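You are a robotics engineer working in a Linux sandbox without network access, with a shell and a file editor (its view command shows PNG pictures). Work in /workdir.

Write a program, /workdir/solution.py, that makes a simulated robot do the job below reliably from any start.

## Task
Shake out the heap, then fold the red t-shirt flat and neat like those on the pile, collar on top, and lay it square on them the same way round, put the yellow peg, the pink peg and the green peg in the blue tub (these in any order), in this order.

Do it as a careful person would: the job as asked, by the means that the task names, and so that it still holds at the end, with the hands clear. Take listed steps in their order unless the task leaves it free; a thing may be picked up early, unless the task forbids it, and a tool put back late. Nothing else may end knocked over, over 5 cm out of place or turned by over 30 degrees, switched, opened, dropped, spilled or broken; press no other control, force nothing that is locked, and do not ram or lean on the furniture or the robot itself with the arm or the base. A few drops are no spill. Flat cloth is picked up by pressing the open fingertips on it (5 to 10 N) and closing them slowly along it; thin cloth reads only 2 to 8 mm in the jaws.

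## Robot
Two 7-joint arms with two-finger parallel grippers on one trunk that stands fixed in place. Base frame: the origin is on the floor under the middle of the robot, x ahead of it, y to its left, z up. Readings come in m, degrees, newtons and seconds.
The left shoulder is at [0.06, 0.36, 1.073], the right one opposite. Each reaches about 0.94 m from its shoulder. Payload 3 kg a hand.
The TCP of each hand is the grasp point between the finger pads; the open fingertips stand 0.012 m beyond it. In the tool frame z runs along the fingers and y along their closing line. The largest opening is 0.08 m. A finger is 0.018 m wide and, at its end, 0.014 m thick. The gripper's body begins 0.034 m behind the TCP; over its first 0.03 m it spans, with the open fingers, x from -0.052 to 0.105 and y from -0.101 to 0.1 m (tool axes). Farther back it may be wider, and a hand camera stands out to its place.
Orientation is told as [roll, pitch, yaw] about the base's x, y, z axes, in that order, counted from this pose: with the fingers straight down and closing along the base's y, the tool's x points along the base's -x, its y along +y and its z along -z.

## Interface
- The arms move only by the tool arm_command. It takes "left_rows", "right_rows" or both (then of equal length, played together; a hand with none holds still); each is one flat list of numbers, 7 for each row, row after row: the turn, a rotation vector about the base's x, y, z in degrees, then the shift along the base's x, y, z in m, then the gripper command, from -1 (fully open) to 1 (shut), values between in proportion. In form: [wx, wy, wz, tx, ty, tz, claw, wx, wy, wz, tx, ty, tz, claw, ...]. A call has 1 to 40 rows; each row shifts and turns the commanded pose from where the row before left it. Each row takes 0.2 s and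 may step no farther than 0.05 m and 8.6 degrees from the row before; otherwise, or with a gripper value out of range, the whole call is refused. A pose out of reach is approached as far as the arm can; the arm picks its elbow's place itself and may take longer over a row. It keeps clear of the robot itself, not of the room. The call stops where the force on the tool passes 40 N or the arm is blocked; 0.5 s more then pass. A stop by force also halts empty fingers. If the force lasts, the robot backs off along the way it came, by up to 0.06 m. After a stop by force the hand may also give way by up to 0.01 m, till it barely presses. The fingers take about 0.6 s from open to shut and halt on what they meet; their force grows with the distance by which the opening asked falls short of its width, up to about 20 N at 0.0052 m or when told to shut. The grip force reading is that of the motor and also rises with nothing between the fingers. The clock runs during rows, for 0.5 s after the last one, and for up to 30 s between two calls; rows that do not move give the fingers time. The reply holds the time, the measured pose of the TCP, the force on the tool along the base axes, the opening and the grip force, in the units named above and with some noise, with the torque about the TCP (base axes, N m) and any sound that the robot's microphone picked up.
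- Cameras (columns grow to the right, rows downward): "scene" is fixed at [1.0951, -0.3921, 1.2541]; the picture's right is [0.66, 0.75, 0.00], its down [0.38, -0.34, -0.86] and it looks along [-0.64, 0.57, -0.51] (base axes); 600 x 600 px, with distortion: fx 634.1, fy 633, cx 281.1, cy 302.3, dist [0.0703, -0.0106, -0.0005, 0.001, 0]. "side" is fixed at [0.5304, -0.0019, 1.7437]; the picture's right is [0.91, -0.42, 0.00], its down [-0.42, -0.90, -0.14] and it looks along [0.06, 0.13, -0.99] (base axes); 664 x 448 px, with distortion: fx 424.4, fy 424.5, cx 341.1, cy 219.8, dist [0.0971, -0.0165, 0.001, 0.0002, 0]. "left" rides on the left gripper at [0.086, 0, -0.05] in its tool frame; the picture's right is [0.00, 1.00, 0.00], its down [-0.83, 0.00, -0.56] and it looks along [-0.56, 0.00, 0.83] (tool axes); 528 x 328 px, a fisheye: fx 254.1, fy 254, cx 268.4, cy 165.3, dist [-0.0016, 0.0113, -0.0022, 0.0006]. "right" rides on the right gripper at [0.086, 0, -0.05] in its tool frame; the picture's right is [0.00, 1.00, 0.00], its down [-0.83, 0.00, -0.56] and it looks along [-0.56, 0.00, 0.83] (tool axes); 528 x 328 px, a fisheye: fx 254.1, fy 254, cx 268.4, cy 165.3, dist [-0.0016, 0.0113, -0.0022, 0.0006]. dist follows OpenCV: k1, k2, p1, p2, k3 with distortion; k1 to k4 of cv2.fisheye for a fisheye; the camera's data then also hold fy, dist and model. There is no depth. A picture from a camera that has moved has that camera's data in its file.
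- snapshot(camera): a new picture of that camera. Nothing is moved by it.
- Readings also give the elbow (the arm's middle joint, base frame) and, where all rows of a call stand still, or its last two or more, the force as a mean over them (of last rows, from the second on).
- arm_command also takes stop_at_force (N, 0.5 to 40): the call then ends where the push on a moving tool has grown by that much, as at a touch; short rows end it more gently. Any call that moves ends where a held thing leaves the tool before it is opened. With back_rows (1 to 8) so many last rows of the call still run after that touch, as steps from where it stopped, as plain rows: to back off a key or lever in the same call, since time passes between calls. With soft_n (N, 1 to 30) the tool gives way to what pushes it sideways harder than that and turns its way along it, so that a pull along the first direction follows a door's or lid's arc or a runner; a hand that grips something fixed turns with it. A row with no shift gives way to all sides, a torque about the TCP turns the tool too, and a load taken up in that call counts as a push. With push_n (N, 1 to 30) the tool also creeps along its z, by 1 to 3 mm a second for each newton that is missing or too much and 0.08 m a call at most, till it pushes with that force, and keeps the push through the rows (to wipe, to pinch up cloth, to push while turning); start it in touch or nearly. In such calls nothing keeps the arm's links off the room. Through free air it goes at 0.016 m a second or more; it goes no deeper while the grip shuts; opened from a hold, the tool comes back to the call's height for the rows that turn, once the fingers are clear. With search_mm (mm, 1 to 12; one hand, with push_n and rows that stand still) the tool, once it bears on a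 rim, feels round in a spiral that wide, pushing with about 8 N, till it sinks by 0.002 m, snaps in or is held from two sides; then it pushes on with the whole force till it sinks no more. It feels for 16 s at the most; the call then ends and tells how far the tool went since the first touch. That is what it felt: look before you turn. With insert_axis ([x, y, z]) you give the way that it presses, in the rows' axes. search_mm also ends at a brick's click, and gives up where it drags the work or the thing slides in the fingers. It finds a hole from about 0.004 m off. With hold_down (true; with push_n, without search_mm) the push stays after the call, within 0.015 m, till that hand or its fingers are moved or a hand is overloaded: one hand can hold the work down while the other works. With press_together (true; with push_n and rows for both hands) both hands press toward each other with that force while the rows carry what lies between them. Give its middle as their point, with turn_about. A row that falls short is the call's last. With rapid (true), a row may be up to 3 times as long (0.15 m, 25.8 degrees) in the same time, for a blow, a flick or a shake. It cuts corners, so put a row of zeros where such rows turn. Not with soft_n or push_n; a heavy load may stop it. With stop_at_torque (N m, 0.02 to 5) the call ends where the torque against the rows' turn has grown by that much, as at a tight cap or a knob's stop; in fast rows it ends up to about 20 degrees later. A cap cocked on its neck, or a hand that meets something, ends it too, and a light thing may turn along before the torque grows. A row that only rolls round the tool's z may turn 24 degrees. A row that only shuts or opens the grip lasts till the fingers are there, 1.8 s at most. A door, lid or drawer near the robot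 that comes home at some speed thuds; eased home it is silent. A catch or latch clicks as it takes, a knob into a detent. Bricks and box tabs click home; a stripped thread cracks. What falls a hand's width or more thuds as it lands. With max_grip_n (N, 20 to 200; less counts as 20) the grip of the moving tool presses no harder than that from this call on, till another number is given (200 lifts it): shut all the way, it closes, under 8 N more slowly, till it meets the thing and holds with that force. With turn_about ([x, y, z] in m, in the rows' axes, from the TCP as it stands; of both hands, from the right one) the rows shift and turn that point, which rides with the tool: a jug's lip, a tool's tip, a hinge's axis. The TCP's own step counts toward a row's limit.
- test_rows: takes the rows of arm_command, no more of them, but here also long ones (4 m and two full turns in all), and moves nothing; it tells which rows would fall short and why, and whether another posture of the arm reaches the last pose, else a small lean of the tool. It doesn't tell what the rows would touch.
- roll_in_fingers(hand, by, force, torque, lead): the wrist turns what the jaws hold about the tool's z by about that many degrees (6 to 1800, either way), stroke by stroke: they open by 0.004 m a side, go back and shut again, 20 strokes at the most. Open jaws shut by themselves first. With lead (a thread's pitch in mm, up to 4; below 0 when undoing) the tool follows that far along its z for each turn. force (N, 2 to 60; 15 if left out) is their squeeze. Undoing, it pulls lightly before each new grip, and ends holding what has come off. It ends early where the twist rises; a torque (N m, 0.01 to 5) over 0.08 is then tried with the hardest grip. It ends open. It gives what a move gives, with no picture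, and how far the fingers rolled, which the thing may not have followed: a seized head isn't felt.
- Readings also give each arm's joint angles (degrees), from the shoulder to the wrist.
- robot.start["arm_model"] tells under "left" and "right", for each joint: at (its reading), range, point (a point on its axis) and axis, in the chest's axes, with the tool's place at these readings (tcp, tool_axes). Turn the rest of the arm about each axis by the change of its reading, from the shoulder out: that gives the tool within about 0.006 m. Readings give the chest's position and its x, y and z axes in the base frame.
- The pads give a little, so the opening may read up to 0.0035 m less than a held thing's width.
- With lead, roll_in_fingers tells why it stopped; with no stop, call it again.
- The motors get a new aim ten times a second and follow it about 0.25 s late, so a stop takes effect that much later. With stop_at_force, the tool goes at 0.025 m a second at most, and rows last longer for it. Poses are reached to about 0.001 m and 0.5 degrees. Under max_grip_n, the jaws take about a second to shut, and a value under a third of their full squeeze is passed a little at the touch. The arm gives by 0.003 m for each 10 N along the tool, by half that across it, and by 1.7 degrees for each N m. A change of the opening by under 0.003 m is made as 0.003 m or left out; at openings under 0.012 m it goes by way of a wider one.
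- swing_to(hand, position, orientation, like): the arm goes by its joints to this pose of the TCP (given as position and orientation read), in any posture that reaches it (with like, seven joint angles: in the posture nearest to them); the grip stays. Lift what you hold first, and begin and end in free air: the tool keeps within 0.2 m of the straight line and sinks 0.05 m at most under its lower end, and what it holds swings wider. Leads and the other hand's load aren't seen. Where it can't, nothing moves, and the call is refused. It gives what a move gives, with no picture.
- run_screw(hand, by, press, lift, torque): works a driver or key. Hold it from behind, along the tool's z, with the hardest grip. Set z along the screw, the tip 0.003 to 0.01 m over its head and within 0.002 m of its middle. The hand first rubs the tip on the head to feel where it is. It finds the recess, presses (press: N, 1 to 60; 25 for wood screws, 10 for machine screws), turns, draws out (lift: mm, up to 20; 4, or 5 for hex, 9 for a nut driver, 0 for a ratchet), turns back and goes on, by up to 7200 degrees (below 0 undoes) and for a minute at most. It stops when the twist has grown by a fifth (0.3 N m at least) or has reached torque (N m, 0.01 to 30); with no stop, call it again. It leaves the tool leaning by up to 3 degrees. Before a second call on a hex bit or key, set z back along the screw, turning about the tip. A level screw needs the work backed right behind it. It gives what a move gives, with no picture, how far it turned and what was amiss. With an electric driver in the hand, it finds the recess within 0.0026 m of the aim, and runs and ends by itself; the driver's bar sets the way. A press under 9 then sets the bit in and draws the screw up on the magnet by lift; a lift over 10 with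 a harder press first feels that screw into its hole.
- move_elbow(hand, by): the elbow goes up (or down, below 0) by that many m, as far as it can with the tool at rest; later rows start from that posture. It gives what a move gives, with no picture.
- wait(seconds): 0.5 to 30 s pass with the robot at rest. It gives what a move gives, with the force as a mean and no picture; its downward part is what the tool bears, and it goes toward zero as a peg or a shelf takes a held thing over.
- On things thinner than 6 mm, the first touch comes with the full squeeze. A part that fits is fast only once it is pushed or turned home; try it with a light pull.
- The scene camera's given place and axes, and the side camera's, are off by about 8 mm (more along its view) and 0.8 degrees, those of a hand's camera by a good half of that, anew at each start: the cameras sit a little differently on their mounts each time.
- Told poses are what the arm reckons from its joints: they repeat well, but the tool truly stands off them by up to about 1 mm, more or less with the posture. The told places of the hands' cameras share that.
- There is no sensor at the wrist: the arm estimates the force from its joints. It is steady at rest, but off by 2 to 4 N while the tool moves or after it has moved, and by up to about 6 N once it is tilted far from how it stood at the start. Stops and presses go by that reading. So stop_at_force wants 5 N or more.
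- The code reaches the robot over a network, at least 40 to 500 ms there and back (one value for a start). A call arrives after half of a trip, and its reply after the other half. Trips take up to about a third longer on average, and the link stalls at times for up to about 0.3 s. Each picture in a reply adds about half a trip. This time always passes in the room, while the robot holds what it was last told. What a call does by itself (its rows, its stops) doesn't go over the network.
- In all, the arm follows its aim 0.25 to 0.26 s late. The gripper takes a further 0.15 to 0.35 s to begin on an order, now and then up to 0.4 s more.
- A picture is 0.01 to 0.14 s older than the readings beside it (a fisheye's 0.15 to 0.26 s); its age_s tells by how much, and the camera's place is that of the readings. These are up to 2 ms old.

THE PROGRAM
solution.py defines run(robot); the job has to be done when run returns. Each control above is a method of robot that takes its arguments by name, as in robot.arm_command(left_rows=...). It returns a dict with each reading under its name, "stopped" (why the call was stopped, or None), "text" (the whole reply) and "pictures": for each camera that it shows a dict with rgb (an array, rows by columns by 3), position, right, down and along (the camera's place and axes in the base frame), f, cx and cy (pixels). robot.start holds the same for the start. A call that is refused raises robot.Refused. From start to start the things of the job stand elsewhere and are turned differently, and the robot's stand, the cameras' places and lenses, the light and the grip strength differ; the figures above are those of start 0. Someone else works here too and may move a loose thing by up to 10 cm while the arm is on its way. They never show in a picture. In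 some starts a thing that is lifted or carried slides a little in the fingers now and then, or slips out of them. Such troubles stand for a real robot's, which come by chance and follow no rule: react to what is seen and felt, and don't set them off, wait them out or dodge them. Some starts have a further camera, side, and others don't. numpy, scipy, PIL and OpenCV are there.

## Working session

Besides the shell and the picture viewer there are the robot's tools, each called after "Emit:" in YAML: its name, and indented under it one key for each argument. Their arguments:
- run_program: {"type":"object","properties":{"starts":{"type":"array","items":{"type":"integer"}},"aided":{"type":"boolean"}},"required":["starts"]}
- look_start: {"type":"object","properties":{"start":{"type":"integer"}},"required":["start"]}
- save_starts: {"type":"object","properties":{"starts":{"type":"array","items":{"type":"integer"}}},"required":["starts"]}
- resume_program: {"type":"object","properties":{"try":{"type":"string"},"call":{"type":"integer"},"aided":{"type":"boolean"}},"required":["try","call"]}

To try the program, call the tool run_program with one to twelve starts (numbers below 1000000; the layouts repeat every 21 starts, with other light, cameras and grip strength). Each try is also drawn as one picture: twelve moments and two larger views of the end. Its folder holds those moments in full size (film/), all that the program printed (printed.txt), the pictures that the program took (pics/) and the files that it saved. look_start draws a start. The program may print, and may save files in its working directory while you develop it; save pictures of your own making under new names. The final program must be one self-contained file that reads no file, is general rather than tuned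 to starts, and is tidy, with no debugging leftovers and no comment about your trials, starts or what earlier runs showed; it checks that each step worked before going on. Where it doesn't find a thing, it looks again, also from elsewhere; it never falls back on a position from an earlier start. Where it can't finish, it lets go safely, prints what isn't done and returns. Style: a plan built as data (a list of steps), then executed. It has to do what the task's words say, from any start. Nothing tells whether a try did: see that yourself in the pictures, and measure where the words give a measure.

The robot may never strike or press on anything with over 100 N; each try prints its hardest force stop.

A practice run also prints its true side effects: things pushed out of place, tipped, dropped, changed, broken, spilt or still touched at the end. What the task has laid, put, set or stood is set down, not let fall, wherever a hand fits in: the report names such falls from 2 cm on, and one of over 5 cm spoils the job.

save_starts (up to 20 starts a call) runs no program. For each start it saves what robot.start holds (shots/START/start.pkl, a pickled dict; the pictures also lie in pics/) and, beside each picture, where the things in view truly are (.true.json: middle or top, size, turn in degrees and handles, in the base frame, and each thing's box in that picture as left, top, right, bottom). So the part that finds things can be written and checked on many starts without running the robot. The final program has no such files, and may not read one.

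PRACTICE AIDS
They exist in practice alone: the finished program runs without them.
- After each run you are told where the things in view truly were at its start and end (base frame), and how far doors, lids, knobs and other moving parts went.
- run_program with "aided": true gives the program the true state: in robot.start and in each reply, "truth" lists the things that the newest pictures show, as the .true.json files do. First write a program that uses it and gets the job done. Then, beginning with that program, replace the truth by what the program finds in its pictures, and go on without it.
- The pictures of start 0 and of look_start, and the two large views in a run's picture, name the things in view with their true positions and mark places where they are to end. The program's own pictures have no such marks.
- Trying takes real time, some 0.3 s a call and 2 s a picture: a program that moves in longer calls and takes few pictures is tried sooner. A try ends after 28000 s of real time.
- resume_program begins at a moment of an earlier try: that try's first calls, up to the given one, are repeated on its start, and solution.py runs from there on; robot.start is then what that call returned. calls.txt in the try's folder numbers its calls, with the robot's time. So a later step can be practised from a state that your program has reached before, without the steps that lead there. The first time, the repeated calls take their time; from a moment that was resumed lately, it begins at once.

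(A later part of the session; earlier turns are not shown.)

Emit:
run_program:
  starts: [29,38,39,34,35,36,21,28]

```text
start 29: the program ran to its end; ended at 521 s after 201 calls; force stops 0; side effects: none; picture: runs/043_start29/film.png
truly, at the start (base frame, m): small red t-shirt middle [0.77, -0.013, 0.775], its own corners (two of the hem, then the upper outer ends) [[0.763, -0.057, 0.741], [0.743, -0.007, 0.742], [0.76, 0.103, 0.741], [0.828, -0.053, 0.741]], the middle of its top edge [0.771, 0.017, 0.796], 18% lying open; yellow peg middle [0.57, 0.49, 0.749], turned -93.0 degrees; peg tub top [0.626, 0.324, 0.744], turned -85.0 degrees; pink peg middle [0.633, 0.49, 0.749], turned -107.0 degrees; green peg middle [0.709, 0.501, 0.749], turned -59.0 degrees; blue tub middle [0.626, 0.324, 0.765], turned -85.0 degrees
truly, at the end (base frame, m): small red t-shirt middle [0.694, -0.009, 0.771], its own corners (two of the hem, then the upper outer ends) [[0.748, -0.038, 0.75], [0.732, -0.037, 0.747], [0.71, -0.042, 0.741], [0.743, 0.007, 0.743]], the middle of its top edge [0.681, -0.02, 0.746], 17% lying open; yellow peg middle [0.57, 0.49, 0.749], turned -93.0 degrees; peg tub top [0.626, 0.324, 0.744], turned -85.0 degrees; pink peg middle [0.633, 0.49, 0.749], turned -107.0 degrees; green peg middle [0.709, 0.501, 0.749], turned -59.0 degrees; blue tub middle [0.626, 0.324, 0.765], turned -85.0 degrees; washing basket middle [0.727, -0.413, 0.785], turned 3.0 degrees; folded green t-shirt middle [0.863, 0.312, 0.771], turned -106.0 degrees; folded blue t-shirt middle [0.864, 0.311, 0.75], turned -107.0 degrees
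Setback at 'spread the shirt out': the shirt does not lie as this step needs
Setback at 'shake out the heap': the left hand can't get at the shirt
Not done: shake out the heap; lay a shoulder of the shirt bare; spread the shirt out; smooth it with its chest up; fold its sides under; fold it in half; bring the pile within reach; lay the shirt on the pile; slide the pile back to its place; put the yellow peg in the tub; put the pink peg in the tub; put the green peg in the tub

start 38: the program ran to its end; ended at 523 s after 236 calls; force stops 0; side effects: yellow peg was let fall 3 cm into its place; picture: runs/043_start38/film.png
truly, at the start (base frame, m): small red t-shirt middle [0.77, -0.013, 0.775], its own corners (two of the hem, then the upper outer ends) [[0.763, -0.057, 0.741], [0.743, -0.007, 0.742], [0.76, 0.103, 0.741], [0.828, -0.053, 0.741]], the middle of its top edge [0.771, 0.017, 0.796], 18% lying open; yellow peg middle [0.572, 0.502, 0.749], turned -94.0 degrees; peg tub top [0.62, 0.37, 0.744], turned -88.0 degrees; pink peg middle [0.63, 0.51, 0.749], turned -99.0 degrees; green peg middle [0.684, 0.504, 0.749], turned -100.0 degrees; blue tub middle [0.62, 0.37, 0.765], turned -88.0 degrees
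truly, at the end (base frame, m): small red t-shirt middle [0.841, 0.337, 0.797], its own corners (two of the hem, then the upper outer ends) [[0.928, 0.351, 0.783], [0.883, 0.271, 0.787], [0.907, 0.336, 0.785], [0.895, 0.284, 0.809]], the middle of its top edge [0.958, 0.31, 0.783], 28% lying open; yellow peg middle [0.645, 0.375, 0.753], turned -91.0 degrees; peg tub top [0.62, 0.37, 0.744], turned -88.0 degrees; pink peg middle [0.596, 0.37, 0.753], turned -84.0 degrees; green peg middle [0.618, 0.374, 0.753], turned -93.0 degrees; blue tub middle [0.62, 0.37, 0.765], turned -88.0 degrees; washing basket middle [0.754, -0.389, 0.785], turned 7.0 degrees
Done.

start 39: the program ran to its end; ended at 345 s after 142 calls; force stops 3, the hardest at 40 N; side effects: tee pile was pushed out of place; picture: runs/043_start39/film.png
truly, at the start (base frame, m): small red t-shirt middle [0.77, -0.113, 0.775], its own corners (two of the hem, then the upper outer ends) [[0.763, -0.157, 0.741], [0.743, -0.107, 0.742], [0.76, 0.003, 0.741], [0.828, -0.153, 0.741]], the middle of its top edge [0.771, -0.083, 0.796], 18% lying open; yellow peg middle [0.552, 0.373, 0.749], turned 74.0 degrees; peg tub top [0.616, 0.188, 0.744], turned -75.0 degrees; pink peg middle [0.614, 0.4, 0.749], turned -77.0 degrees; green peg middle [0.682, 0.353, 0.749], turned -86.0 degrees; blue tub middle [0.616, 0.188, 0.765], turned -75.0 degrees; folded green t-shirt middle [0.887, 0.281, 0.771], turned -97.0 degrees; folded blue t-shirt middle [0.888, 0.276, 0.75], turned -98.0 degrees; washing basket middle [0.733, -0.472, 0.785], turned -3.0 degrees
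truly, at the end (base frame, m): small red t-shirt middle [0.641, -0.171, 0.758], its own corners (two of the hem, then the upper outer ends) [[0.716, -0.118, 0.742], [0.68, -0.201, 0.747], [0.674, -0.184, 0.741], [0.673, -0.217, 0.757]], the middle of its top edge [0.773, -0.167, 0.742], 27% lying open; yellow peg middle [0.552, 0.373, 0.749], turned 74.0 degrees; peg tub top [0.616, 0.188, 0.744], turned -75.0 degrees; pink peg middle [0.614, 0.4, 0.749], turned -77.0 degrees; green peg middle [0.682, 0.353, 0.749], turned -86.0 degrees; blue tub middle [0.616, 0.188, 0.765], turned -75.0 degrees; washing basket middle [0.733, -0.472, 0.785], turned -3.0 degrees
Setback at 'bring the pile within reach': stopped in row 2 (left hand): the force on the tool passed its limit at 40 N (the readings are from after the stop); the commanded pose is now the measured one
Setback at 'bring the pile within reach': stopped in row 2 (left hand): the force on the tool passed its limit at 40 N (the readings are from after the stop); the commanded pose is now the measured one
Not done: bring the pile within reach; lay the shirt on the pile; slide the pile back to its place; put the yellow peg in the tub; put the pink peg in the tub; put the green peg in the tub

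start 34: the program ran to its end; ended at 538 s after 202 calls; force stops 1, the hardest at 40 N; side effects: none; picture: runs/043_start34/film.png
truly, at the start (base frame, m): small red t-shirt middle [0.77, -0.013, 0.775], its own corners (two of the hem, then the upper outer ends) [[0.763, -0.057, 0.741], [0.743, -0.007, 0.742], [0.761, 0.102, 0.741], [0.828, -0.053, 0.741]], the middle of its top edge [0.771, 0.016, 0.796], 18% lying open; yellow peg middle [0.577, 0.486, 0.749], turned -77.0 degrees; peg tub top [0.611, 0.286, 0.744], turned -83.0 degrees; pink peg middle [0.642, 0.46, 0.749], turned -92.0 degrees; green peg middle [0.703, 0.45, 0.749], turned -101.0 degrees; blue tub middle [0.611, 0.286, 0.765], turned -83.0 degrees
truly, at the end (base frame, m): small red t-shirt middle [0.646, -0.149, 0.755], its own corners (two of the hem, then the upper outer ends) [[0.718, -0.054, 0.749], [0.719, -0.197, 0.747], [0.68, -0.122, 0.745], [0.69, -0.211, 0.758]], the middle of its top edge [0.772, -0.174, 0.742], 28% lying open; yellow peg middle [0.577, 0.486, 0.749], turned -77.0 degrees; peg tub top [0.611, 0.286, 0.744], turned -83.0 degrees; pink peg middle [0.642, 0.46, 0.749], turned -92.0 degrees; green peg middle [0.703, 0.45, 0.749], turned -101.0 degrees; blue tub middle [0.611, 0.286, 0.765], turned -83.0 degrees; washing basket middle [0.816, -0.424, 0.785], turned 1.0 degrees
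Setback at 'spread the shirt out': the left hand has no cloth
Setback at 'bring the pile within reach': the shirt does not lie as this step needs
Not done: bring the pile within reach; lay the shirt on the pile; slide the pile back to its place; put the yellow peg in the tub; put the pink peg in the tub; put the green peg in the tub

start 35: the program ran to its end; ended at 480 s after 209 calls; force stops 1, the hardest at 40 N; side effects: none; picture: runs/043_start35/film.png
truly, at the start (base frame, m): small red t-shirt middle [0.77, -0.113, 0.775], its own corners (two of the hem, then the upper outer ends) [[0.763, -0.157, 0.741], [0.743, -0.107, 0.742], [0.761, 0.002, 0.741], [0.828, -0.153, 0.741]], the middle of its top edge [0.771, -0.084, 0.796], 18% lying open; yellow peg middle [0.563, 0.424, 0.749], turned 124.0 degrees; peg tub top [0.633, 0.235, 0.744], turned -113.0 degrees; pink peg middle [0.636, 0.412, 0.749], turned -82.0 degrees; green peg middle [0.687, 0.401, 0.749], turned -86.0 degrees; blue tub middle [0.633, 0.235, 0.765], turned -113.0 degrees
truly, at the end (base frame, m): small red t-shirt middle [0.882, 0.236, 0.794], its own corners (two of the hem, then the upper outer ends) [[0.956, 0.279, 0.787], [0.938, 0.197, 0.785], [0.929, 0.246, 0.782], [0.932, 0.175, 0.794]], the middle of its top edge [0.993, 0.189, 0.759], 30% lying open; yellow peg middle [0.651, 0.228, 0.753], turned 71.0 degrees; peg tub top [0.633, 0.235, 0.744], turned -113.0 degrees; pink peg middle [0.61, 0.245, 0.753], turned -109.0 degrees; green peg middle [0.63, 0.24, 0.753], turned -115.0 degrees; blue tub middle [0.633, 0.235, 0.765], turned -113.0 degrees; washing basket middle [0.763, -0.465, 0.785], turned 5.0 degrees
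Done.

start 36: the program ran to its end; ended at 575 s after 217 calls; force stops 0; side effects: yellow peg was let fall 3 cm into its place; picture: runs/043_start36/film.png
truly, at the start (base frame, m): small red t-shirt middle [0.773, 0.059, 0.772], its own corners (two of the hem, then the upper outer ends) [[0.694, 0.055, 0.741], [0.766, 0.064, 0.741], [0.822, -0.039, 0.741], [0.718, 0.136, 0.741]], the middle of its top edge [0.857, 0.037, 0.745], 21% lying open; yellow peg middle [0.55, 0.538, 0.749], turned -135.0 degrees; peg tub top [0.621, 0.331, 0.744], turned -85.0 degrees; pink peg middle [0.632, 0.492, 0.749], turned -108.0 degrees; green peg middle [0.685, 0.522, 0.749], turned -86.0 degrees; blue tub middle [0.621, 0.331, 0.765], turned -85.0 degrees
truly, at the end (base frame, m): small red t-shirt middle [0.86, 0.324, 0.795], its own corners (two of the hem, then the upper outer ends) [[0.939, 0.339, 0.787], [0.913, 0.27, 0.79], [0.906, 0.326, 0.787], [0.91, 0.273, 0.807]], the middle of its top edge [0.975, 0.275, 0.783], 29% lying open; yellow peg middle [0.643, 0.332, 0.753], turned -87.0 degrees; peg tub top [0.621, 0.331, 0.744], turned -85.0 degrees; pink peg middle [0.597, 0.328, 0.753], turned -81.0 degrees; green peg middle [0.615, 0.33, 0.752], turned -85.0 degrees; blue tub middle [0.621, 0.331, 0.765], turned -85.0 degrees; washing basket middle [0.791, -0.32, 0.785], turned 15.0 degrees
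Done.

start 21: the program ran to its end; ended at 503 s after 216 calls; force stops 0; side effects: none; picture: runs/043_start21/film.png
truly, at the start (base frame, m): small red t-shirt middle [0.77, -0.113, 0.775], its own corners (two of the hem, then the upper outer ends) [[0.763, -0.157, 0.741], [0.743, -0.107, 0.742], [0.761, 0.002, 0.741], [0.828, -0.153, 0.741]], the middle of its top edge [0.771, -0.084, 0.796], 18% lying open; yellow peg middle [0.555, 0.381, 0.749], turned -144.0 degrees; peg tub top [0.643, 0.187, 0.744], turned -58.0 degrees; pink peg middle [0.641, 0.383, 0.749], turned -94.0 degrees; green peg middle [0.702, 0.365, 0.749], turned -90.0 degrees; blue tub middle [0.643, 0.187, 0.765], turned -58.0 degrees
truly, at the end (base frame, m): small red t-shirt middle [0.866, 0.176, 0.798], its own corners (two of the hem, then the upper outer ends) [[0.951, 0.191, 0.79], [0.922, 0.115, 0.785], [0.902, 0.177, 0.79], [0.898, 0.114, 0.807]], the middle of its top edge [0.971, 0.122, 0.778], 28% lying open; yellow peg middle [0.664, 0.197, 0.753], turned -64.0 degrees; peg tub top [0.643, 0.187, 0.744], turned -58.0 degrees; pink peg middle [0.626, 0.177, 0.753], turned -56.0 degrees; green peg middle [0.645, 0.187, 0.753], turned -61.0 degrees; blue tub middle [0.643, 0.187, 0.765], turned -58.0 degrees; washing basket middle [0.791, -0.487, 0.785], turned -5.0 degrees
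Done.

start 28: the program ran to its end; ended at 704 s after 298 calls; force stops 0; side effects: none; picture: runs/043_start28/film.png
truly, at the start (base frame, m): small red t-shirt middle [0.77, -0.037, 0.775], its own corners (two of the hem, then the upper outer ends) [[0.777, 0.007, 0.741], [0.797, -0.043, 0.742], [0.779, -0.153, 0.741], [0.712, 0.003, 0.741]], the middle of its top edge [0.769, -0.066, 0.797], 18% lying open; yellow peg middle [0.584, 0.42, 0.749], turned -93.0 degrees; peg tub top [0.641, 0.296, 0.744], turned -94.0 degrees; pink peg middle [0.63, 0.442, 0.749], turned -83.0 degrees; green peg middle [0.684, 0.449, 0.749], turned -96.0 degrees; blue tub middle [0.641, 0.296, 0.765], turned -94.0 degrees
truly, at the end (base frame, m): small red t-shirt middle [0.872, 0.313, 0.797], its own corners (two of the hem, then the upper outer ends) [[0.952, 0.395, 0.788], [0.944, 0.29, 0.786], [0.903, 0.353, 0.787], [0.929, 0.266, 0.804]], the middle of its top edge [0.992, 0.333, 0.784], 28% lying open; yellow peg middle [0.661, 0.293, 0.753], turned -98.0 degrees; peg tub top [0.641, 0.296, 0.744], turned -94.0 degrees; pink peg middle [0.617, 0.296, 0.753], turned -89.0 degrees; green peg middle [0.639, 0.299, 0.753], turned -91.0 degrees; blue tub middle [0.641, 0.296, 0.765], turned -94.0 degrees; washing basket middle [0.797, -0.43, 0.785], turned 1.0 degrees
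Setback at 'shake out the heap': the left hand can't get at the shirt
Done.
```

```bash
cd /workdir; ls runs | tail -15; wc -l src/*.py; cat mk.sh; cat dev/few.py
```

```text
042_start17
042_start18
042_start19
042_start3
042_start5
042_start6
042_start8
043_start21
043_start28
043_start29
043_start34
043_start35
043_start36
043_start38
043_start39
   79 src/a_head.py
  168 src/b_arms.py
  211 src/c_view.py
   96 src/d_pattern.py
  159 src/e_station.py
  439 src/f_cloth.py
  262 src/g_pile.py
  138 src/h_pegs.py
   61 src/z_plan.py
 1613 total
#!/bin/bash
# mk.sh [extra dev files]  -> dev build;  mk.sh final -> tidy build
cd /workdir
if [ "$1" = final ]; then cat src/*.py | grep -v '#dev$' > solution.py; else cat src/*.py dev/devlog.py "$@" > solution.py; fi
python3 -m py_compile solution.py
MOST_SETBACKS=1
```

```bash
cd /workdir; cat src/a_head.py src/b_arms.py
```

```text
"""Shake out a t-shirt, fold it, lay it on the pile, and put three pegs in a tub.

All places are in the table's frame: the base frame turned about z, so that x
runs from the near edge into the table and y along that edge to the left.
A pose is [x, y, z, yaw, lean_x, lean_y] in m and degrees: yaw is the heading in
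which the hand's camera faces, and the fingers lean from straight down towards
(lean_x, lean_y).
"""
import collections
import contextlib
import functools
import itertools

import cv2
import numpy as np
from scipy import ndimage, optimize
from scipy.spatial.transform import Rotation

HANDS = ("left", "right")
OTHER = {"left": "right", "right": "left"}
SIDE = {"left": 1, "right": -1}
UP = np.array([0.0, 0.0, 1.0])
FINGERS_DOWN = np.diag([-1.0, 1.0, -1.0])
FULL_GAP = 0.08
TIP = 0.012                      # the fingertips stand this far beyond the TCP


class Trouble(Exception):
    """A step did not work out."""


# ------------------------------------------------------------------ geometry

def heading(v):
    v = np.asarray(v)
    return np.degrees(np.arctan2(v[..., 1], v[..., 0]))


def towards(angle):
    return np.stack([np.cos(np.radians(angle)), np.sin(np.radians(angle))], axis=-1)


def dot(a, b):
    return (a * b).sum(axis=-1, keepdims=True)


def unit(v):
    v = np.asarray(v, float)
    return v / np.sqrt(np.maximum(dot(v, v), 1e-18))


def wrap(angle, about=0.0, period=360.0):
    return (angle - about + period / 2) % period - period / 2 + about


def turn(angle):
    c, s = towards(angle)
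    return np.array([[c, -s, 0.0], [s, c, 0.0], [0.0, 0.0, 1.0]])


def pose(xy, z, yaw, lean=(0.0, 0.0)):
    p = np.empty(np.shape(xy)[:-1] + (6,))
    p[..., :2], p[..., 2], p[..., 3], p[..., 4:] = xy, z, yaw, lean
    return p


def shifted(p, dx=0.0, dy=0.0, dz=0.0):
    return p + np.array([dx, dy, dz, 0.0, 0.0, 0.0])


def at_height(p, z):
    return shifted(p, dz=z - p[2])


def tool_axes(p):
    poses = np.reshape(p, (-1, 6))
    lean = Rotation.from_rotvec(poses[:, [5, 4, 3]] * (1, -1, 0), degrees=True)
    yaw = Rotation.from_rotvec(poses[:, [5, 4, 3]] * (0, 0, 1), degrees=True)
    return ((lean * yaw).as_matrix() @ FINGERS_DOWN).reshape(np.shape(p)[:-1] + (3, 3))

# ---------------------------------------------------------------------- arms

UPPER_ARM, FOREARM, WRIST_TO_TCP, WRIST_OFFSET = 0.3266, 0.3928, 0.207, 0.088
FOREARM_KINK = np.radians(12.1)
ARM_RADIUS, ARM_MARGIN = 0.065, 0.035
STRETCH = 0.708                  # shoulder to wrist, a little short of straight
YAW_RANGE = (-95.0, 185.0)       # of the right hand against its arm; the left is mirrored
# Balls (x, y, z, radius in tool axes) that cover the hand, and the corners of its underside.
HAND_BALLS = np.array([[0, y, -0.07, 0.04] for y in (-0.07, 0, 0.07)]
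                      + [[0.086, 0, -0.06, 0.03], [-0.035, 0, -0.06, 0.025], [0, 0, -0.01, 0.025]]
                      + [[0, 0, z, 0.06] for z in (-0.14, -0.2, -0.25)])
UNDERSIDE = np.array([[x, y, -0.034] for x in (-0.03, 0.03) for y in (-0.1, -0.05, 0.05, 0.1)]
                     + [[x, y, -0.034] for x in (-0.052, 0.068, 0.105) for y in (-0.025, 0.025)])


class Arms:
    """Both arms: what they can reach, and moves along lists of poses."""

    def __init__(self, robot):
        self.robot = robot
        self.last = robot.start
        self.frame = 0.0
        self.gap = {h: FULL_GAP if self.last[h + "_finger_gap"] > 0.02 else 0.0 for h in HANDS}

    # -- model

    def shoulder(self, hand):
        return turn(-self.frame) @ np.array([0.06, 0.36 * SIDE[hand], 1.073])

    def bearing(self, hand, xy):
        return heading(np.asarray(xy)[..., :2] - self.shoulder(hand)[:2])

    def limb(self, hand, p):
        """Elbow and wrist at these poses, with the elbow up, and the reach to spare."""
        shoulder, z = self.shoulder(hand), tool_axes(p)[..., 2]
        flange = p[..., :3] - WRIST_TO_TCP * z
        forearm = flange - shoulder
        for _ in range(3):
            wrist = flange - WRIST_OFFSET * unit(forearm - z * dot(forearm, z))
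            span = wrist - shoulder
            out, needed = unit(span * (1 - UP)), np.sqrt(dot(span, span))
            length = np.minimum(needed, UPPER_ARM + FOREARM - 1e-3)
            rise = np.arctan2(span[..., 2:], dot(span, out)) + np.arccos(np.clip(
                (UPPER_ARM ** 2 + length ** 2 - FOREARM ** 2) / (2 * UPPER_ARM * length), -1, 1))
            elbow = shoulder + UPPER_ARM * (out * np.cos(rise) + UP * np.sin(rise))
            slope = np.arctan2((wrist - elbow)[..., 2:], dot(wrist - elbow, out)) - FOREARM_KINK
            bent = out * np.cos(slope) + UP * np.sin(slope)
            forearm = np.where(dot(bent, z) > 0.95, forearm, bent)
        return elbow, wrist, STRETCH - needed[..., 0]

    def reaches(self, hand, p, spare=0.0):
        twist = -SIDE[hand] * (p[..., 3] - self.bearing(hand, p))
        return (twist > YAW_RANGE[0] - 0.1) & (twist < YAW_RANGE[1] + 0.1) & (self.limb(hand, p)[2] >= spare)

    def balls(self, hand, p):
        """Balls that cover the hand and, in the last six, the forearm."""
        elbow, wrist, _ = self.limb(hand, p)
        arm = [[*(wrist + (elbow - wrist) * t), ARM_RADIUS] for t in np.linspace(0, 1, 6)]
        centres = p[:3] + HAND_BALLS[:, :3] @ tool_axes(p).T
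        return np.vstack([np.column_stack([centres, HAND_BALLS[:, 3]]), arm])

    def room_between(self, poses):
        """How much nearer the arms could come before the robot holds them apart."""
        a, b = (self.balls(h, poses[h]) for h in HANDS)
        a[-6:, 3] += ARM_MARGIN
        b[-6:, 3] += ARM_MARGIN
        return (np.linalg.norm(a[:, None, :3] - b[:, :3], axis=2) - a[:, None, 3] - b[:, 3]).min()

    def leaning(self, hand, xy, z, yaw, least=0.0, besides=(0.0, 0.0), out=None):
        """The pose that reaches this place with the least lean outward (or to the heading out)."""
        leans = np.arange(least, 71.0, 2.5)[:, None] * towards(self.bearing(hand, xy) if out is None else out)
        poses = pose(np.broadcast_to(xy, leans.shape), z, yaw, leans + besides)
        spare = self.limb(hand, poses)[2]
        return poses[np.minimum(spare, 0.0).argmax()]

    def unwound(self, hand, xy, yaw):
        """The same heading, counted from the middle of the wrist's range."""
        return wrap(yaw, self.bearing(hand, xy) - SIDE[hand] * np.mean(YAW_RANGE))

    def yaw_within_range(self, hand, xy, yaw):
        bearing = self.bearing(hand, xy)
        return bearing - SIDE[hand] * np.clip(-SIDE[hand] * (yaw - bearing), *YAW_RANGE)

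    # -- readings

    def pose(self, hand):
        back = turn(-self.frame)
        xyz = back @ self.last[hand + "_position"]
        tilt = back @ Rotation.from_euler("xyz", self.last[hand + "_orientation"], degrees=True).as_matrix()
        z = -tilt[:, 2]
        lean = unit(z[:2]) * np.degrees(np.arccos(np.clip(-z[2], -1, 1)))
        upright = Rotation.from_rotvec([-lean[1], lean[0], 0.0], degrees=True).as_matrix() @ tilt
        return pose(xyz[:2], xyz[2], self.unwound(hand, xyz, heading(upright[:, 0])), lean)

    def opening(self, hand):
        return self.last[hand + "_finger_gap"]

    # -- moves

    def _send(self, rows, **options):
        self.last = self.robot.arm_command(
            **{h + "_rows": [float(x) for x in np.ravel(r)] for h, r in rows.items()}, **options)
        return self.last["stopped"]

    def move(self, ways, speed=0.22, gaps=None, rest=0, **options):
        """Move the hands together through their lists of poses (speed in m/s).

        gaps gives the openings to take on the way. Returns whether a touch that was
        asked for ended the move; any other stop, or falling short, is a Trouble.
        """
        ways = {h: [self.pose(h), *np.atleast_2d(w)] for h, w in ways.items()}
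        legs = len(next(iter(ways.values()))) - 1
        speeds = np.broadcast_to(speed, legs)
        most_turn = 24.0 if options.get("rapid") else 8.0
        paths = {h: [w[0]] for h, w in ways.items()}
        for i in range(legs):
            steps = [w[i + 1] - w[i] for w in ways.values()]
            count = max(1, *(int(np.ceil(max(np.linalg.norm(s[:3]) / (speeds[i] * 0.2),
                                             (abs(s[3]) + np.hypot(s[4], s[5])) / most_turn) - 1e-6))
                             for s in steps))
            for h, w in ways.items():
                paths[h] += [w[i] + (w[i + 1] - w[i]) * (k + 1) / count for k in range(count)]
        self.gap.update(gaps or {})
        rows, forth = {}, turn(self.frame)
        for h, path in paths.items():
            path += [path[-1]] * rest
            rows[h] = [[*forth @ Rotation.from_matrix(tool_axes(b) @ tool_axes(a).T).as_rotvec(degrees=True),
                        *forth @ (b[:3] - a[:3]), 1 - 2 * self.gap[h] / FULL_GAP]
                       for a, b in zip(path, path[1:])]
        for first in range(0, len(next(iter(rows.values()))), 40):
            stopped = self._send({h: r[first:first + 40] for h, r in rows.items()}, **options)
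            if stopped and "as much as was asked" in stopped:
                return True
            if stopped:
                raise Trouble(stopped)
        for h, w in ways.items():
            if "push_n" not in options and np.linalg.norm(self.pose(h)[:3] - w[-1][:3]) > 0.02:
                raise Trouble(f"the {h} hand fell short of {w[-1].round(3)} at {self.pose(h).round(3)}")
        if not options:
            self.raise_elbows(ways)
        return False

    def raise_elbows(self, hands):
        """Bring back an elbow that has swung out, once the arms have room."""
        poses = {h: self.pose(h) for h in HANDS}
        for h in hands:
            off = self.limb(h, poses[h])[0] - turn(-self.frame) @ self.last[h + "_elbow"]
            if np.linalg.norm(off) > 0.09 and off[2] > 0.015 and self.room_between(poses) > 0.06:
                note('ELBOW', h, off, self.last[h + '_joint angles'])  #dev
                self.last = self.robot.move_elbow(hand=h, by=float(off[2]))

    def feel(self, hand, p, speed=0.012):
        """Go gently towards a pose till something is touched; returns how much of the way is left."""
        self.move({hand: p}, speed=speed, stop_at_force=6)
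        return np.linalg.norm(self.pose(hand)[:3] - p[:3])

    def jaws(self, gaps, wait_rows=0, **options):
        """Set the openings with the hands at rest, after wait_rows rows as they are."""
        rows = {h: [[0] * 6 + [1 - 2 * g / FULL_GAP] for g in [self.gap[h]] * wait_rows + [gap]]
                for h, gap in gaps.items()}
        self.gap.update(gaps)
        return self._send(rows, **options)

    def shake(self, hands, strokes=3, depth=0.11):
        self.move({h: [shifted(self.pose(h), dz=dz) for dz in (-depth, 0.0) * strokes] for h in hands},
                  speed=0.7, rest=2, rapid=True)
```

```bash
cd /workdir; cat src/c_view.py src/d_pattern.py
```

```text
# -------------------------------------------------------------------- vision

CELL = 0.002
MAP_X = np.arange(0.30, 1.20, CELL)
MAP_Y = np.arange(-0.80, 0.80, CELL)
MAP_XY = np.stack(np.meshgrid(MAP_X, MAP_Y, indexing="ij"), axis=-1)
# Colours as (hue from, hue to, least strength) in the plane of log(R/G), log(B/G),
# counted from the table's own colour.
COLOURS = {"red": (-23, 11, 0.30), "pink": (12, 55, 0.35), "yellow": (-100, -58, 0.45),
           "green": (-165, -112, 0.18), "blue": (100, 160, 0.35)}


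def cell_of(xy):
    """Column and row of a place in a map."""
    return ((np.asarray(xy)[..., :2] - (MAP_X[0], MAP_Y[0])) / CELL)[..., ::-1]


def place_of(cell):
    return np.asarray(cell)[..., ::-1] * CELL + (MAP_X[0], MAP_Y[0])


def sample(grid, xy):
    cell = cell_of(xy)
    return ndimage.map_coordinates(grid.astype(np.float32, copy=False), [cell[..., 1], cell[..., 0]],
                                   order=1, mode="nearest")


def disc(radius):
    size = 2 * int(round(radius / CELL)) + 1
    return cv2.getStructuringElement(cv2.MORPH_ELLIPSE, (size, size))


def opened(mask, radius):
    return cv2.morphologyEx(mask.astype(np.uint8), cv2.MORPH_OPEN, disc(radius)) > 0


def closed(mask, radius):
    return cv2.morphologyEx(mask.astype(np.uint8), cv2.MORPH_CLOSE, disc(radius)) > 0


def grown(mask, radius):
    return cv2.dilate(mask.astype(np.uint8), disc(radius)) > 0


def largest(mask):
    labels, count = ndimage.label(mask)
    return labels == np.bincount(labels[mask]).argmax() if count else mask


def area(mask):
    return mask.sum() * CELL ** 2


def pieces(mask):
    labels, count = ndimage.label(mask)
    return [labels == k + 1 for k in range(count)]


def middle(mask):
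    return MAP_XY[mask].mean(axis=0)


def outline(mask):
    contours, _ = cv2.findContours(mask.astype(np.uint8), cv2.RETR_EXTERNAL, cv2.CHAIN_APPROX_NONE)
    return place_of(max(contours, key=len)[:, 0])


def rectangle(mask, near):
    """Middle, heading (within 45 degrees of near) and size of the least rectangle round a mask."""
    centre, size, angle = cv2.minAreaRect(outline(mask).astype(np.float32) * 1000)
    if abs(wrap(angle - near, period=180)) > 45:
        size, angle = size[::-1], angle + 90
    return np.array(centre) / 1000, wrap(angle, near, 180), np.array(size) / 1000


def long_axis(mask):
    return heading(np.linalg.eigh(np.cov(MAP_XY[mask].T))[1][:, 1])


def rim_points(at, size):
    """Points all round the rectangles of this size at these places (x, y, heading)."""
    own = np.array([p for k in np.linspace(-0.5, 0.5, 13) for p in ((k, -0.5), (k, 0.5), (-0.5, k), (0.5, k))]) * size
    at = np.asarray(at)[..., None, :]
    return at[..., :2] + own[:, :1] * towards(at[..., 2]) + own[:, 1:] * towards(at[..., 2] + 90)


def polygon(points):
    """The map of the least convex shape round these points."""
    mask = np.zeros(MAP_XY.shape[:2], np.uint8)
    return cv2.fillConvexPoly(mask, cv2.convexHull(np.round(cell_of(points)).astype(np.int32)), 1) > 0


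class View:
    """One picture, with its camera in the table's frame and its pixels sorted by colour."""

    def __init__(self, picture, frame, hidden_by=()):
        back = turn(-frame)
        self.picture = picture
        self.position = back @ picture["position"]
        self.axes = back @ np.column_stack([picture[k] for k in ("right", "down", "along")])
        self.fisheye = picture.get("model") == "fisheye"
        self.rgb = cv2.GaussianBlur(picture["rgb"].astype(np.float32), (0, 0), 0.7)
        log = np.log(self.rgb + 8)
        chroma = log[..., [0, 2]] - log[..., [1]]
        self.clear = self._clear_pixels(hidden_by)
        greyish = self.clear & (np.abs(chroma - (-0.05, -0.04)).max(axis=2) < 0.1) & (self.rgb[..., 1] > 60)
        greenest = greyish & (chroma[..., 0] <= np.percentile(chroma[greyish, 0], 50)) if greyish.any() else greyish
        self.chroma = chroma - (np.median(chroma[greenest], axis=0) if greenest.any() else 0.0)
        self.brightness = self.rgb[..., 0] / min(np.percentile(self.rgb[greenest, 0], 90) if greenest.any() else 255, 225)
        self.hue = np.degrees(np.arctan2(self.chroma[..., 1], self.chroma[..., 0]))
        self.strength = np.linalg.norm(self.chroma, axis=2)

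    def _clear_pixels(self, balls):
        """The pixels that show neither a hand camera's own fingers nor the other arm."""
        rows, columns = self.rgb.shape[:2]
        clear = np.ones((rows, columns), np.uint8)
        if self.fisheye:
            v, u = np.mgrid[:rows, :columns]
            across = (u - self.picture["cx"]) / self.picture["f"]
            down = (v - self.picture["cy"]) / self.picture["f"]
            clear[(np.hypot(across, down) > 1.05) | (down > 0.52) | ((down > 0.21) & (np.abs(across) > 0.33))] = 0
        for *centre, radius in balls:
            ray = np.array(centre) - self.position
            if ray @ self.axes[:, 2] > 0.02 and np.linalg.norm(ray) > radius * 1.2:
                a = unit(np.cross(ray, (0.1, 0.2, 1.0)))
                b = unit(np.cross(ray, a))
                rim = [centre + 1.15 * radius * (a * np.cos(t) + b * np.sin(t)) for t in np.arange(0, 6.28, 0.4)]
                cv2.fillConvexPoly(clear, np.clip(self.pixel(rim), -5000, 5000).astype(np.int32), 0)
        return clear > 0

    def pixel(self, points):
        x, y, z = np.moveaxis((np.asarray(points) - self.position) @ self.axes, -1, 0)
        k = self.picture.get("dist", np.zeros(5))
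        if self.fisheye:
            r = np.hypot(x, y) + 1e-9
            t = np.arctan2(r, z)
            scale = t * np.polyval([k[3], k[2], k[1], k[0], 1.0], np.minimum(t, 1.5) ** 2) / r
        else:
            z = np.maximum(z, 1e-3)
            r2 = np.minimum((x * x + y * y) / (z * z), 2.0)
            scale = (1 + k[0] * r2 + k[1] * r2 * r2) / z
        return np.stack([self.picture["cx"] + self.picture["f"] * x * scale,
                         self.picture["cy"] + self.picture.get("fy", self.picture["f"]) * y * scale], axis=-1)

    def colour(self, name):
        low, high, least = COLOURS[name]
        return (self.hue > low) & (self.hue < high) & (self.strength > least) & self.clear

    def redness(self, low, high):
        """The pixels that are redder than the table by so much: pale things, too, stand out by this."""
        red = cv2.GaussianBlur(self.chroma[..., 0], (0, 0), 1.5)
        return (red > low) & (red < high) & self.clear

    def from_above(self, z, *images):
        """The images as maps of the level z."""
        uv = self.pixel(np.dstack([MAP_XY, np.full(MAP_XY.shape[:2], z)])).astype(np.float32)
        maps = [cv2.remap(image.astype(np.float32), uv, None, cv2.INTER_LINEAR) for image in images]
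        return [m > 0.5 if image.dtype == bool else m for m, image in zip(maps, images)]


def common_part(views, z, pixels):
    """The map of what some view shows as pixels(view) at the level z, and no view shows otherwise."""
    some, denied = np.zeros((2, *MAP_XY.shape[:2]), bool)
    for view in views:
        shown, clear = view.from_above(z, pixels(view), view.clear)
        some |= shown
        denied |= clear & ~shown
    return some & ~denied


def footprint(views, low, high, pixels):
    """The map of a thing with upright sides between two levels."""
    return common_part(views, low, pixels) & common_part(views, high, pixels)


def near_edge(views, z):
    """Heading and distance of the straight line that has the table beyond it and none before it."""
    off, on = (sum(view.from_above(z, view.redness(*limits))[0].astype(np.float32) for view in views)
               for limits in ((0.05, 9.0), (-0.05, 0.05)))
    distances, along = np.arange(0.3, 0.8, CELL), np.arange(-0.6, 0.6, 0.01)

    def best(angle):
        xy = distances[:, None, None] * towards(angle) + along[:, None] * towards(angle + 90)
        before, beyond = (sample(np.pad(grid[1:-1, 1:-1], 1), xy) for grid in (off, on))
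        score = sum((np.roll(before, k, axis=0) * np.roll(beyond, -k, axis=0)).sum(axis=1) for k in (1, 2, 3, 5))
        return score[5:-5].max(), angle, distances[5 + score[5:-5].argmax()]

    rough = max(best(angle) for angle in range(-60, 61, 2))[1]
    score, angle, distance = max(best(rough + more) for more in np.arange(-1.5, 1.6, 0.25))
    if score < 60:
        raise Trouble("the table's edge is not to be seen")
    return angle, distance


def pale_pixels(view):
    """What is white or beige, and so redder or much brighter than the table."""
    pale = view.redness(0.055, 0.25) | (view.brightness > 1.12) & view.clear
    return ndimage.binary_opening(pale & ~ndimage.binary_dilation(view.strength > 0.3, iterations=5))


def shirt_pixels(view):
    """The red cloth with its print."""
    red = ndimage.binary_opening(view.colour("red"))
    warm = (view.hue > -100) & (view.hue < 0) & (view.strength > 0.6) & view.clear
    return ndimage.binary_fill_holes(ndimage.binary_propagation(red, mask=red | warm))


def shirt_map(views, z):
    return largest(opened(common_part(views, z, shirt_pixels), 0.004))


# ------------------------------------------------------------ shirt's pattern

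LENGTH, HALF_WIDTH = 0.42, 0.156
# The corners of one half of the flat shirt: (down from the collar, out from the middle).
CUFF, HEM = (0.111, 0.251), (LENGTH, HALF_WIDTH)
CORNERS = ((0.016, 0.025), (0.0, 0.05), (0.043, 0.145), CUFF, (0.189, 0.203), (0.184, 0.163), HEM)
# Stretches of that outline: (down from, down to, out from, out to).
PARTS = {"shoulder": (0.0, 0.05, -0.07, 0.15), "sleeve": (0.0, 0.2, 0.04, 0.26), "hem": (0.31, LENGTH, 0.02, 0.17)}


def pattern_outline(step=0.012):
    """Points round the flat shirt, and the outward normal at each."""
    half = np.array(CORNERS)
    corners = np.vstack([half, half[::-1] * (1, -1)])
    points, normals = [], []
    for a, b in zip(corners, np.roll(corners, -1, axis=0)):
        count = max(2, int(round(np.linalg.norm(b - a) / step)))
        points += [a + (b - a) * (k + 0.5) / count for k in range(count)]
        normals += [unit((a[1] - b[1], b[0] - a[0]))] * count
    return np.array(points), np.array(normals)


PATTERN, PATTERN_NORMALS = pattern_outline()


def signed_distance(mask):
    inside, outside = (cv2.distanceTransform(m.astype(np.uint8), cv2.DIST_L2, 5) for m in (mask, ~mask))
    return (outside - inside) * CELL


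class Lie:
    """The pattern with its collar at origin and its hem to the heading down, laid over the cloth's outline."""

    def __init__(self, distance, origin, down):
        self.distance, self.origin, self.down = distance, np.asarray(origin), down

    @classmethod
    def of(cls, mask, about, within):
        """The lie, with down near a heading, in which most of the two outlines agree."""
        distance = signed_distance(mask)
        guesses = cls.guesses(mask, range(about - within, about + within, 4))
        return max((cls(distance, *guess).fitted() for guess in guesses), key=cls.agreement)

    @staticmethod
    def guesses(mask, headings, count=6, bin_size=0.006):
        """The origins and headings for which most pairs of outline points vote."""
        edge = outline(mask)[::2]
        facing = heading(np.roll(edge, -2, axis=0) - np.roll(edge, 2, axis=0))
        facing += 90 if sample(mask, edge + 0.005 * towards(facing + 90)).mean() < 0.5 else -90
        found = []
        for down in headings:
            i, k = np.nonzero(np.abs(wrap(facing[:, None] - heading(PATTERN_NORMALS) - down)) < 14)
            cells = np.round((edge[i] - PATTERN[k] @ turn(down)[:2, :2].T) / bin_size).astype(int)
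            low = cells.min(axis=0)
            votes = np.zeros(np.ptp(cells, axis=0) + 1, np.float32)
            np.add.at(votes, tuple((cells - low).T), 1)
            votes = cv2.blur(votes, (3, 3))
            found.append((votes.max(), (np.unravel_index(votes.argmax(), votes.shape) + low) * bin_size, down))
        guesses = []
        for _, origin, down in sorted(found, key=lambda f: -f[0]):
            if all(abs(wrap(down - other)) > 10 for _, other in guesses):
                guesses.append((origin, down))
        return guesses[:count]

    def place(self, down, out):
        return self.origin + np.stack([down, out], axis=-1) @ turn(self.down)[:2, :2].T

    def agreement(self, chosen=slice(None), tolerance=0.008):
        """The share of the chosen points of the pattern that lie on the cloth's outline."""
        inner, outer = (sample(self.distance, self.place(*(PATTERN[chosen] + step * PATTERN_NORMALS[chosen]).T))
                        for step in (-0.005, 0.005))
        return np.mean(np.exp(-((inner + outer) / 2 / tolerance) ** 2) * np.clip((outer - inner) / 0.008, 0, 1))

    def fitted(self, chosen=slice(None), shift=(0.0, 0.0)):
        """The lie near this one in which the chosen points agree best; the search begins so far off."""
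        pivot = PATTERN[chosen].mean(axis=0)
        there = self.place(*pivot)

        def moved(by):
            return Lie(self.distance, there + by[:2] - turn(self.down + by[2])[:2, :2] @ pivot, self.down + by[2])

        simplex = np.append(shift, 0.0) + np.vstack([np.zeros(3), np.diag([0.01, 0.01, 4.0])])
        return moved(optimize.minimize(lambda by: 60 * by[:2] @ by[:2] - moved(by).agreement(chosen), simplex[0],
                                       method="Nelder-Mead", options={"initial_simplex": simplex, "maxfev": 100}).x)

    def part(self, name, side, least=0.68):
        """The lie of one part of the shirt on this side of its middle, or None if that part is not smooth."""
        top, bottom, inner, outer = PARTS[name]
        down, out = PATTERN[:, 0], PATTERN[:, 1] * side
        chosen = (down > top - 1e-6) & (down < bottom + 1e-6) & (out > inner) & (out < outer)
        lie = max((self.fitted(chosen, shift) for shift in ((0, 0), (0.025, 0), (-0.025, 0), (0, 0.025), (0, -0.025))),
                  key=lambda lie: lie.agreement(chosen))
        note('  PART', name, side, round(lie.agreement(chosen), 2), lie.origin, round(lie.down), 'of', self.origin, round(self.down))  #dev
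        return lie if lie.agreement(chosen) > least and abs(lie.down - self.down) < 20 else None
```

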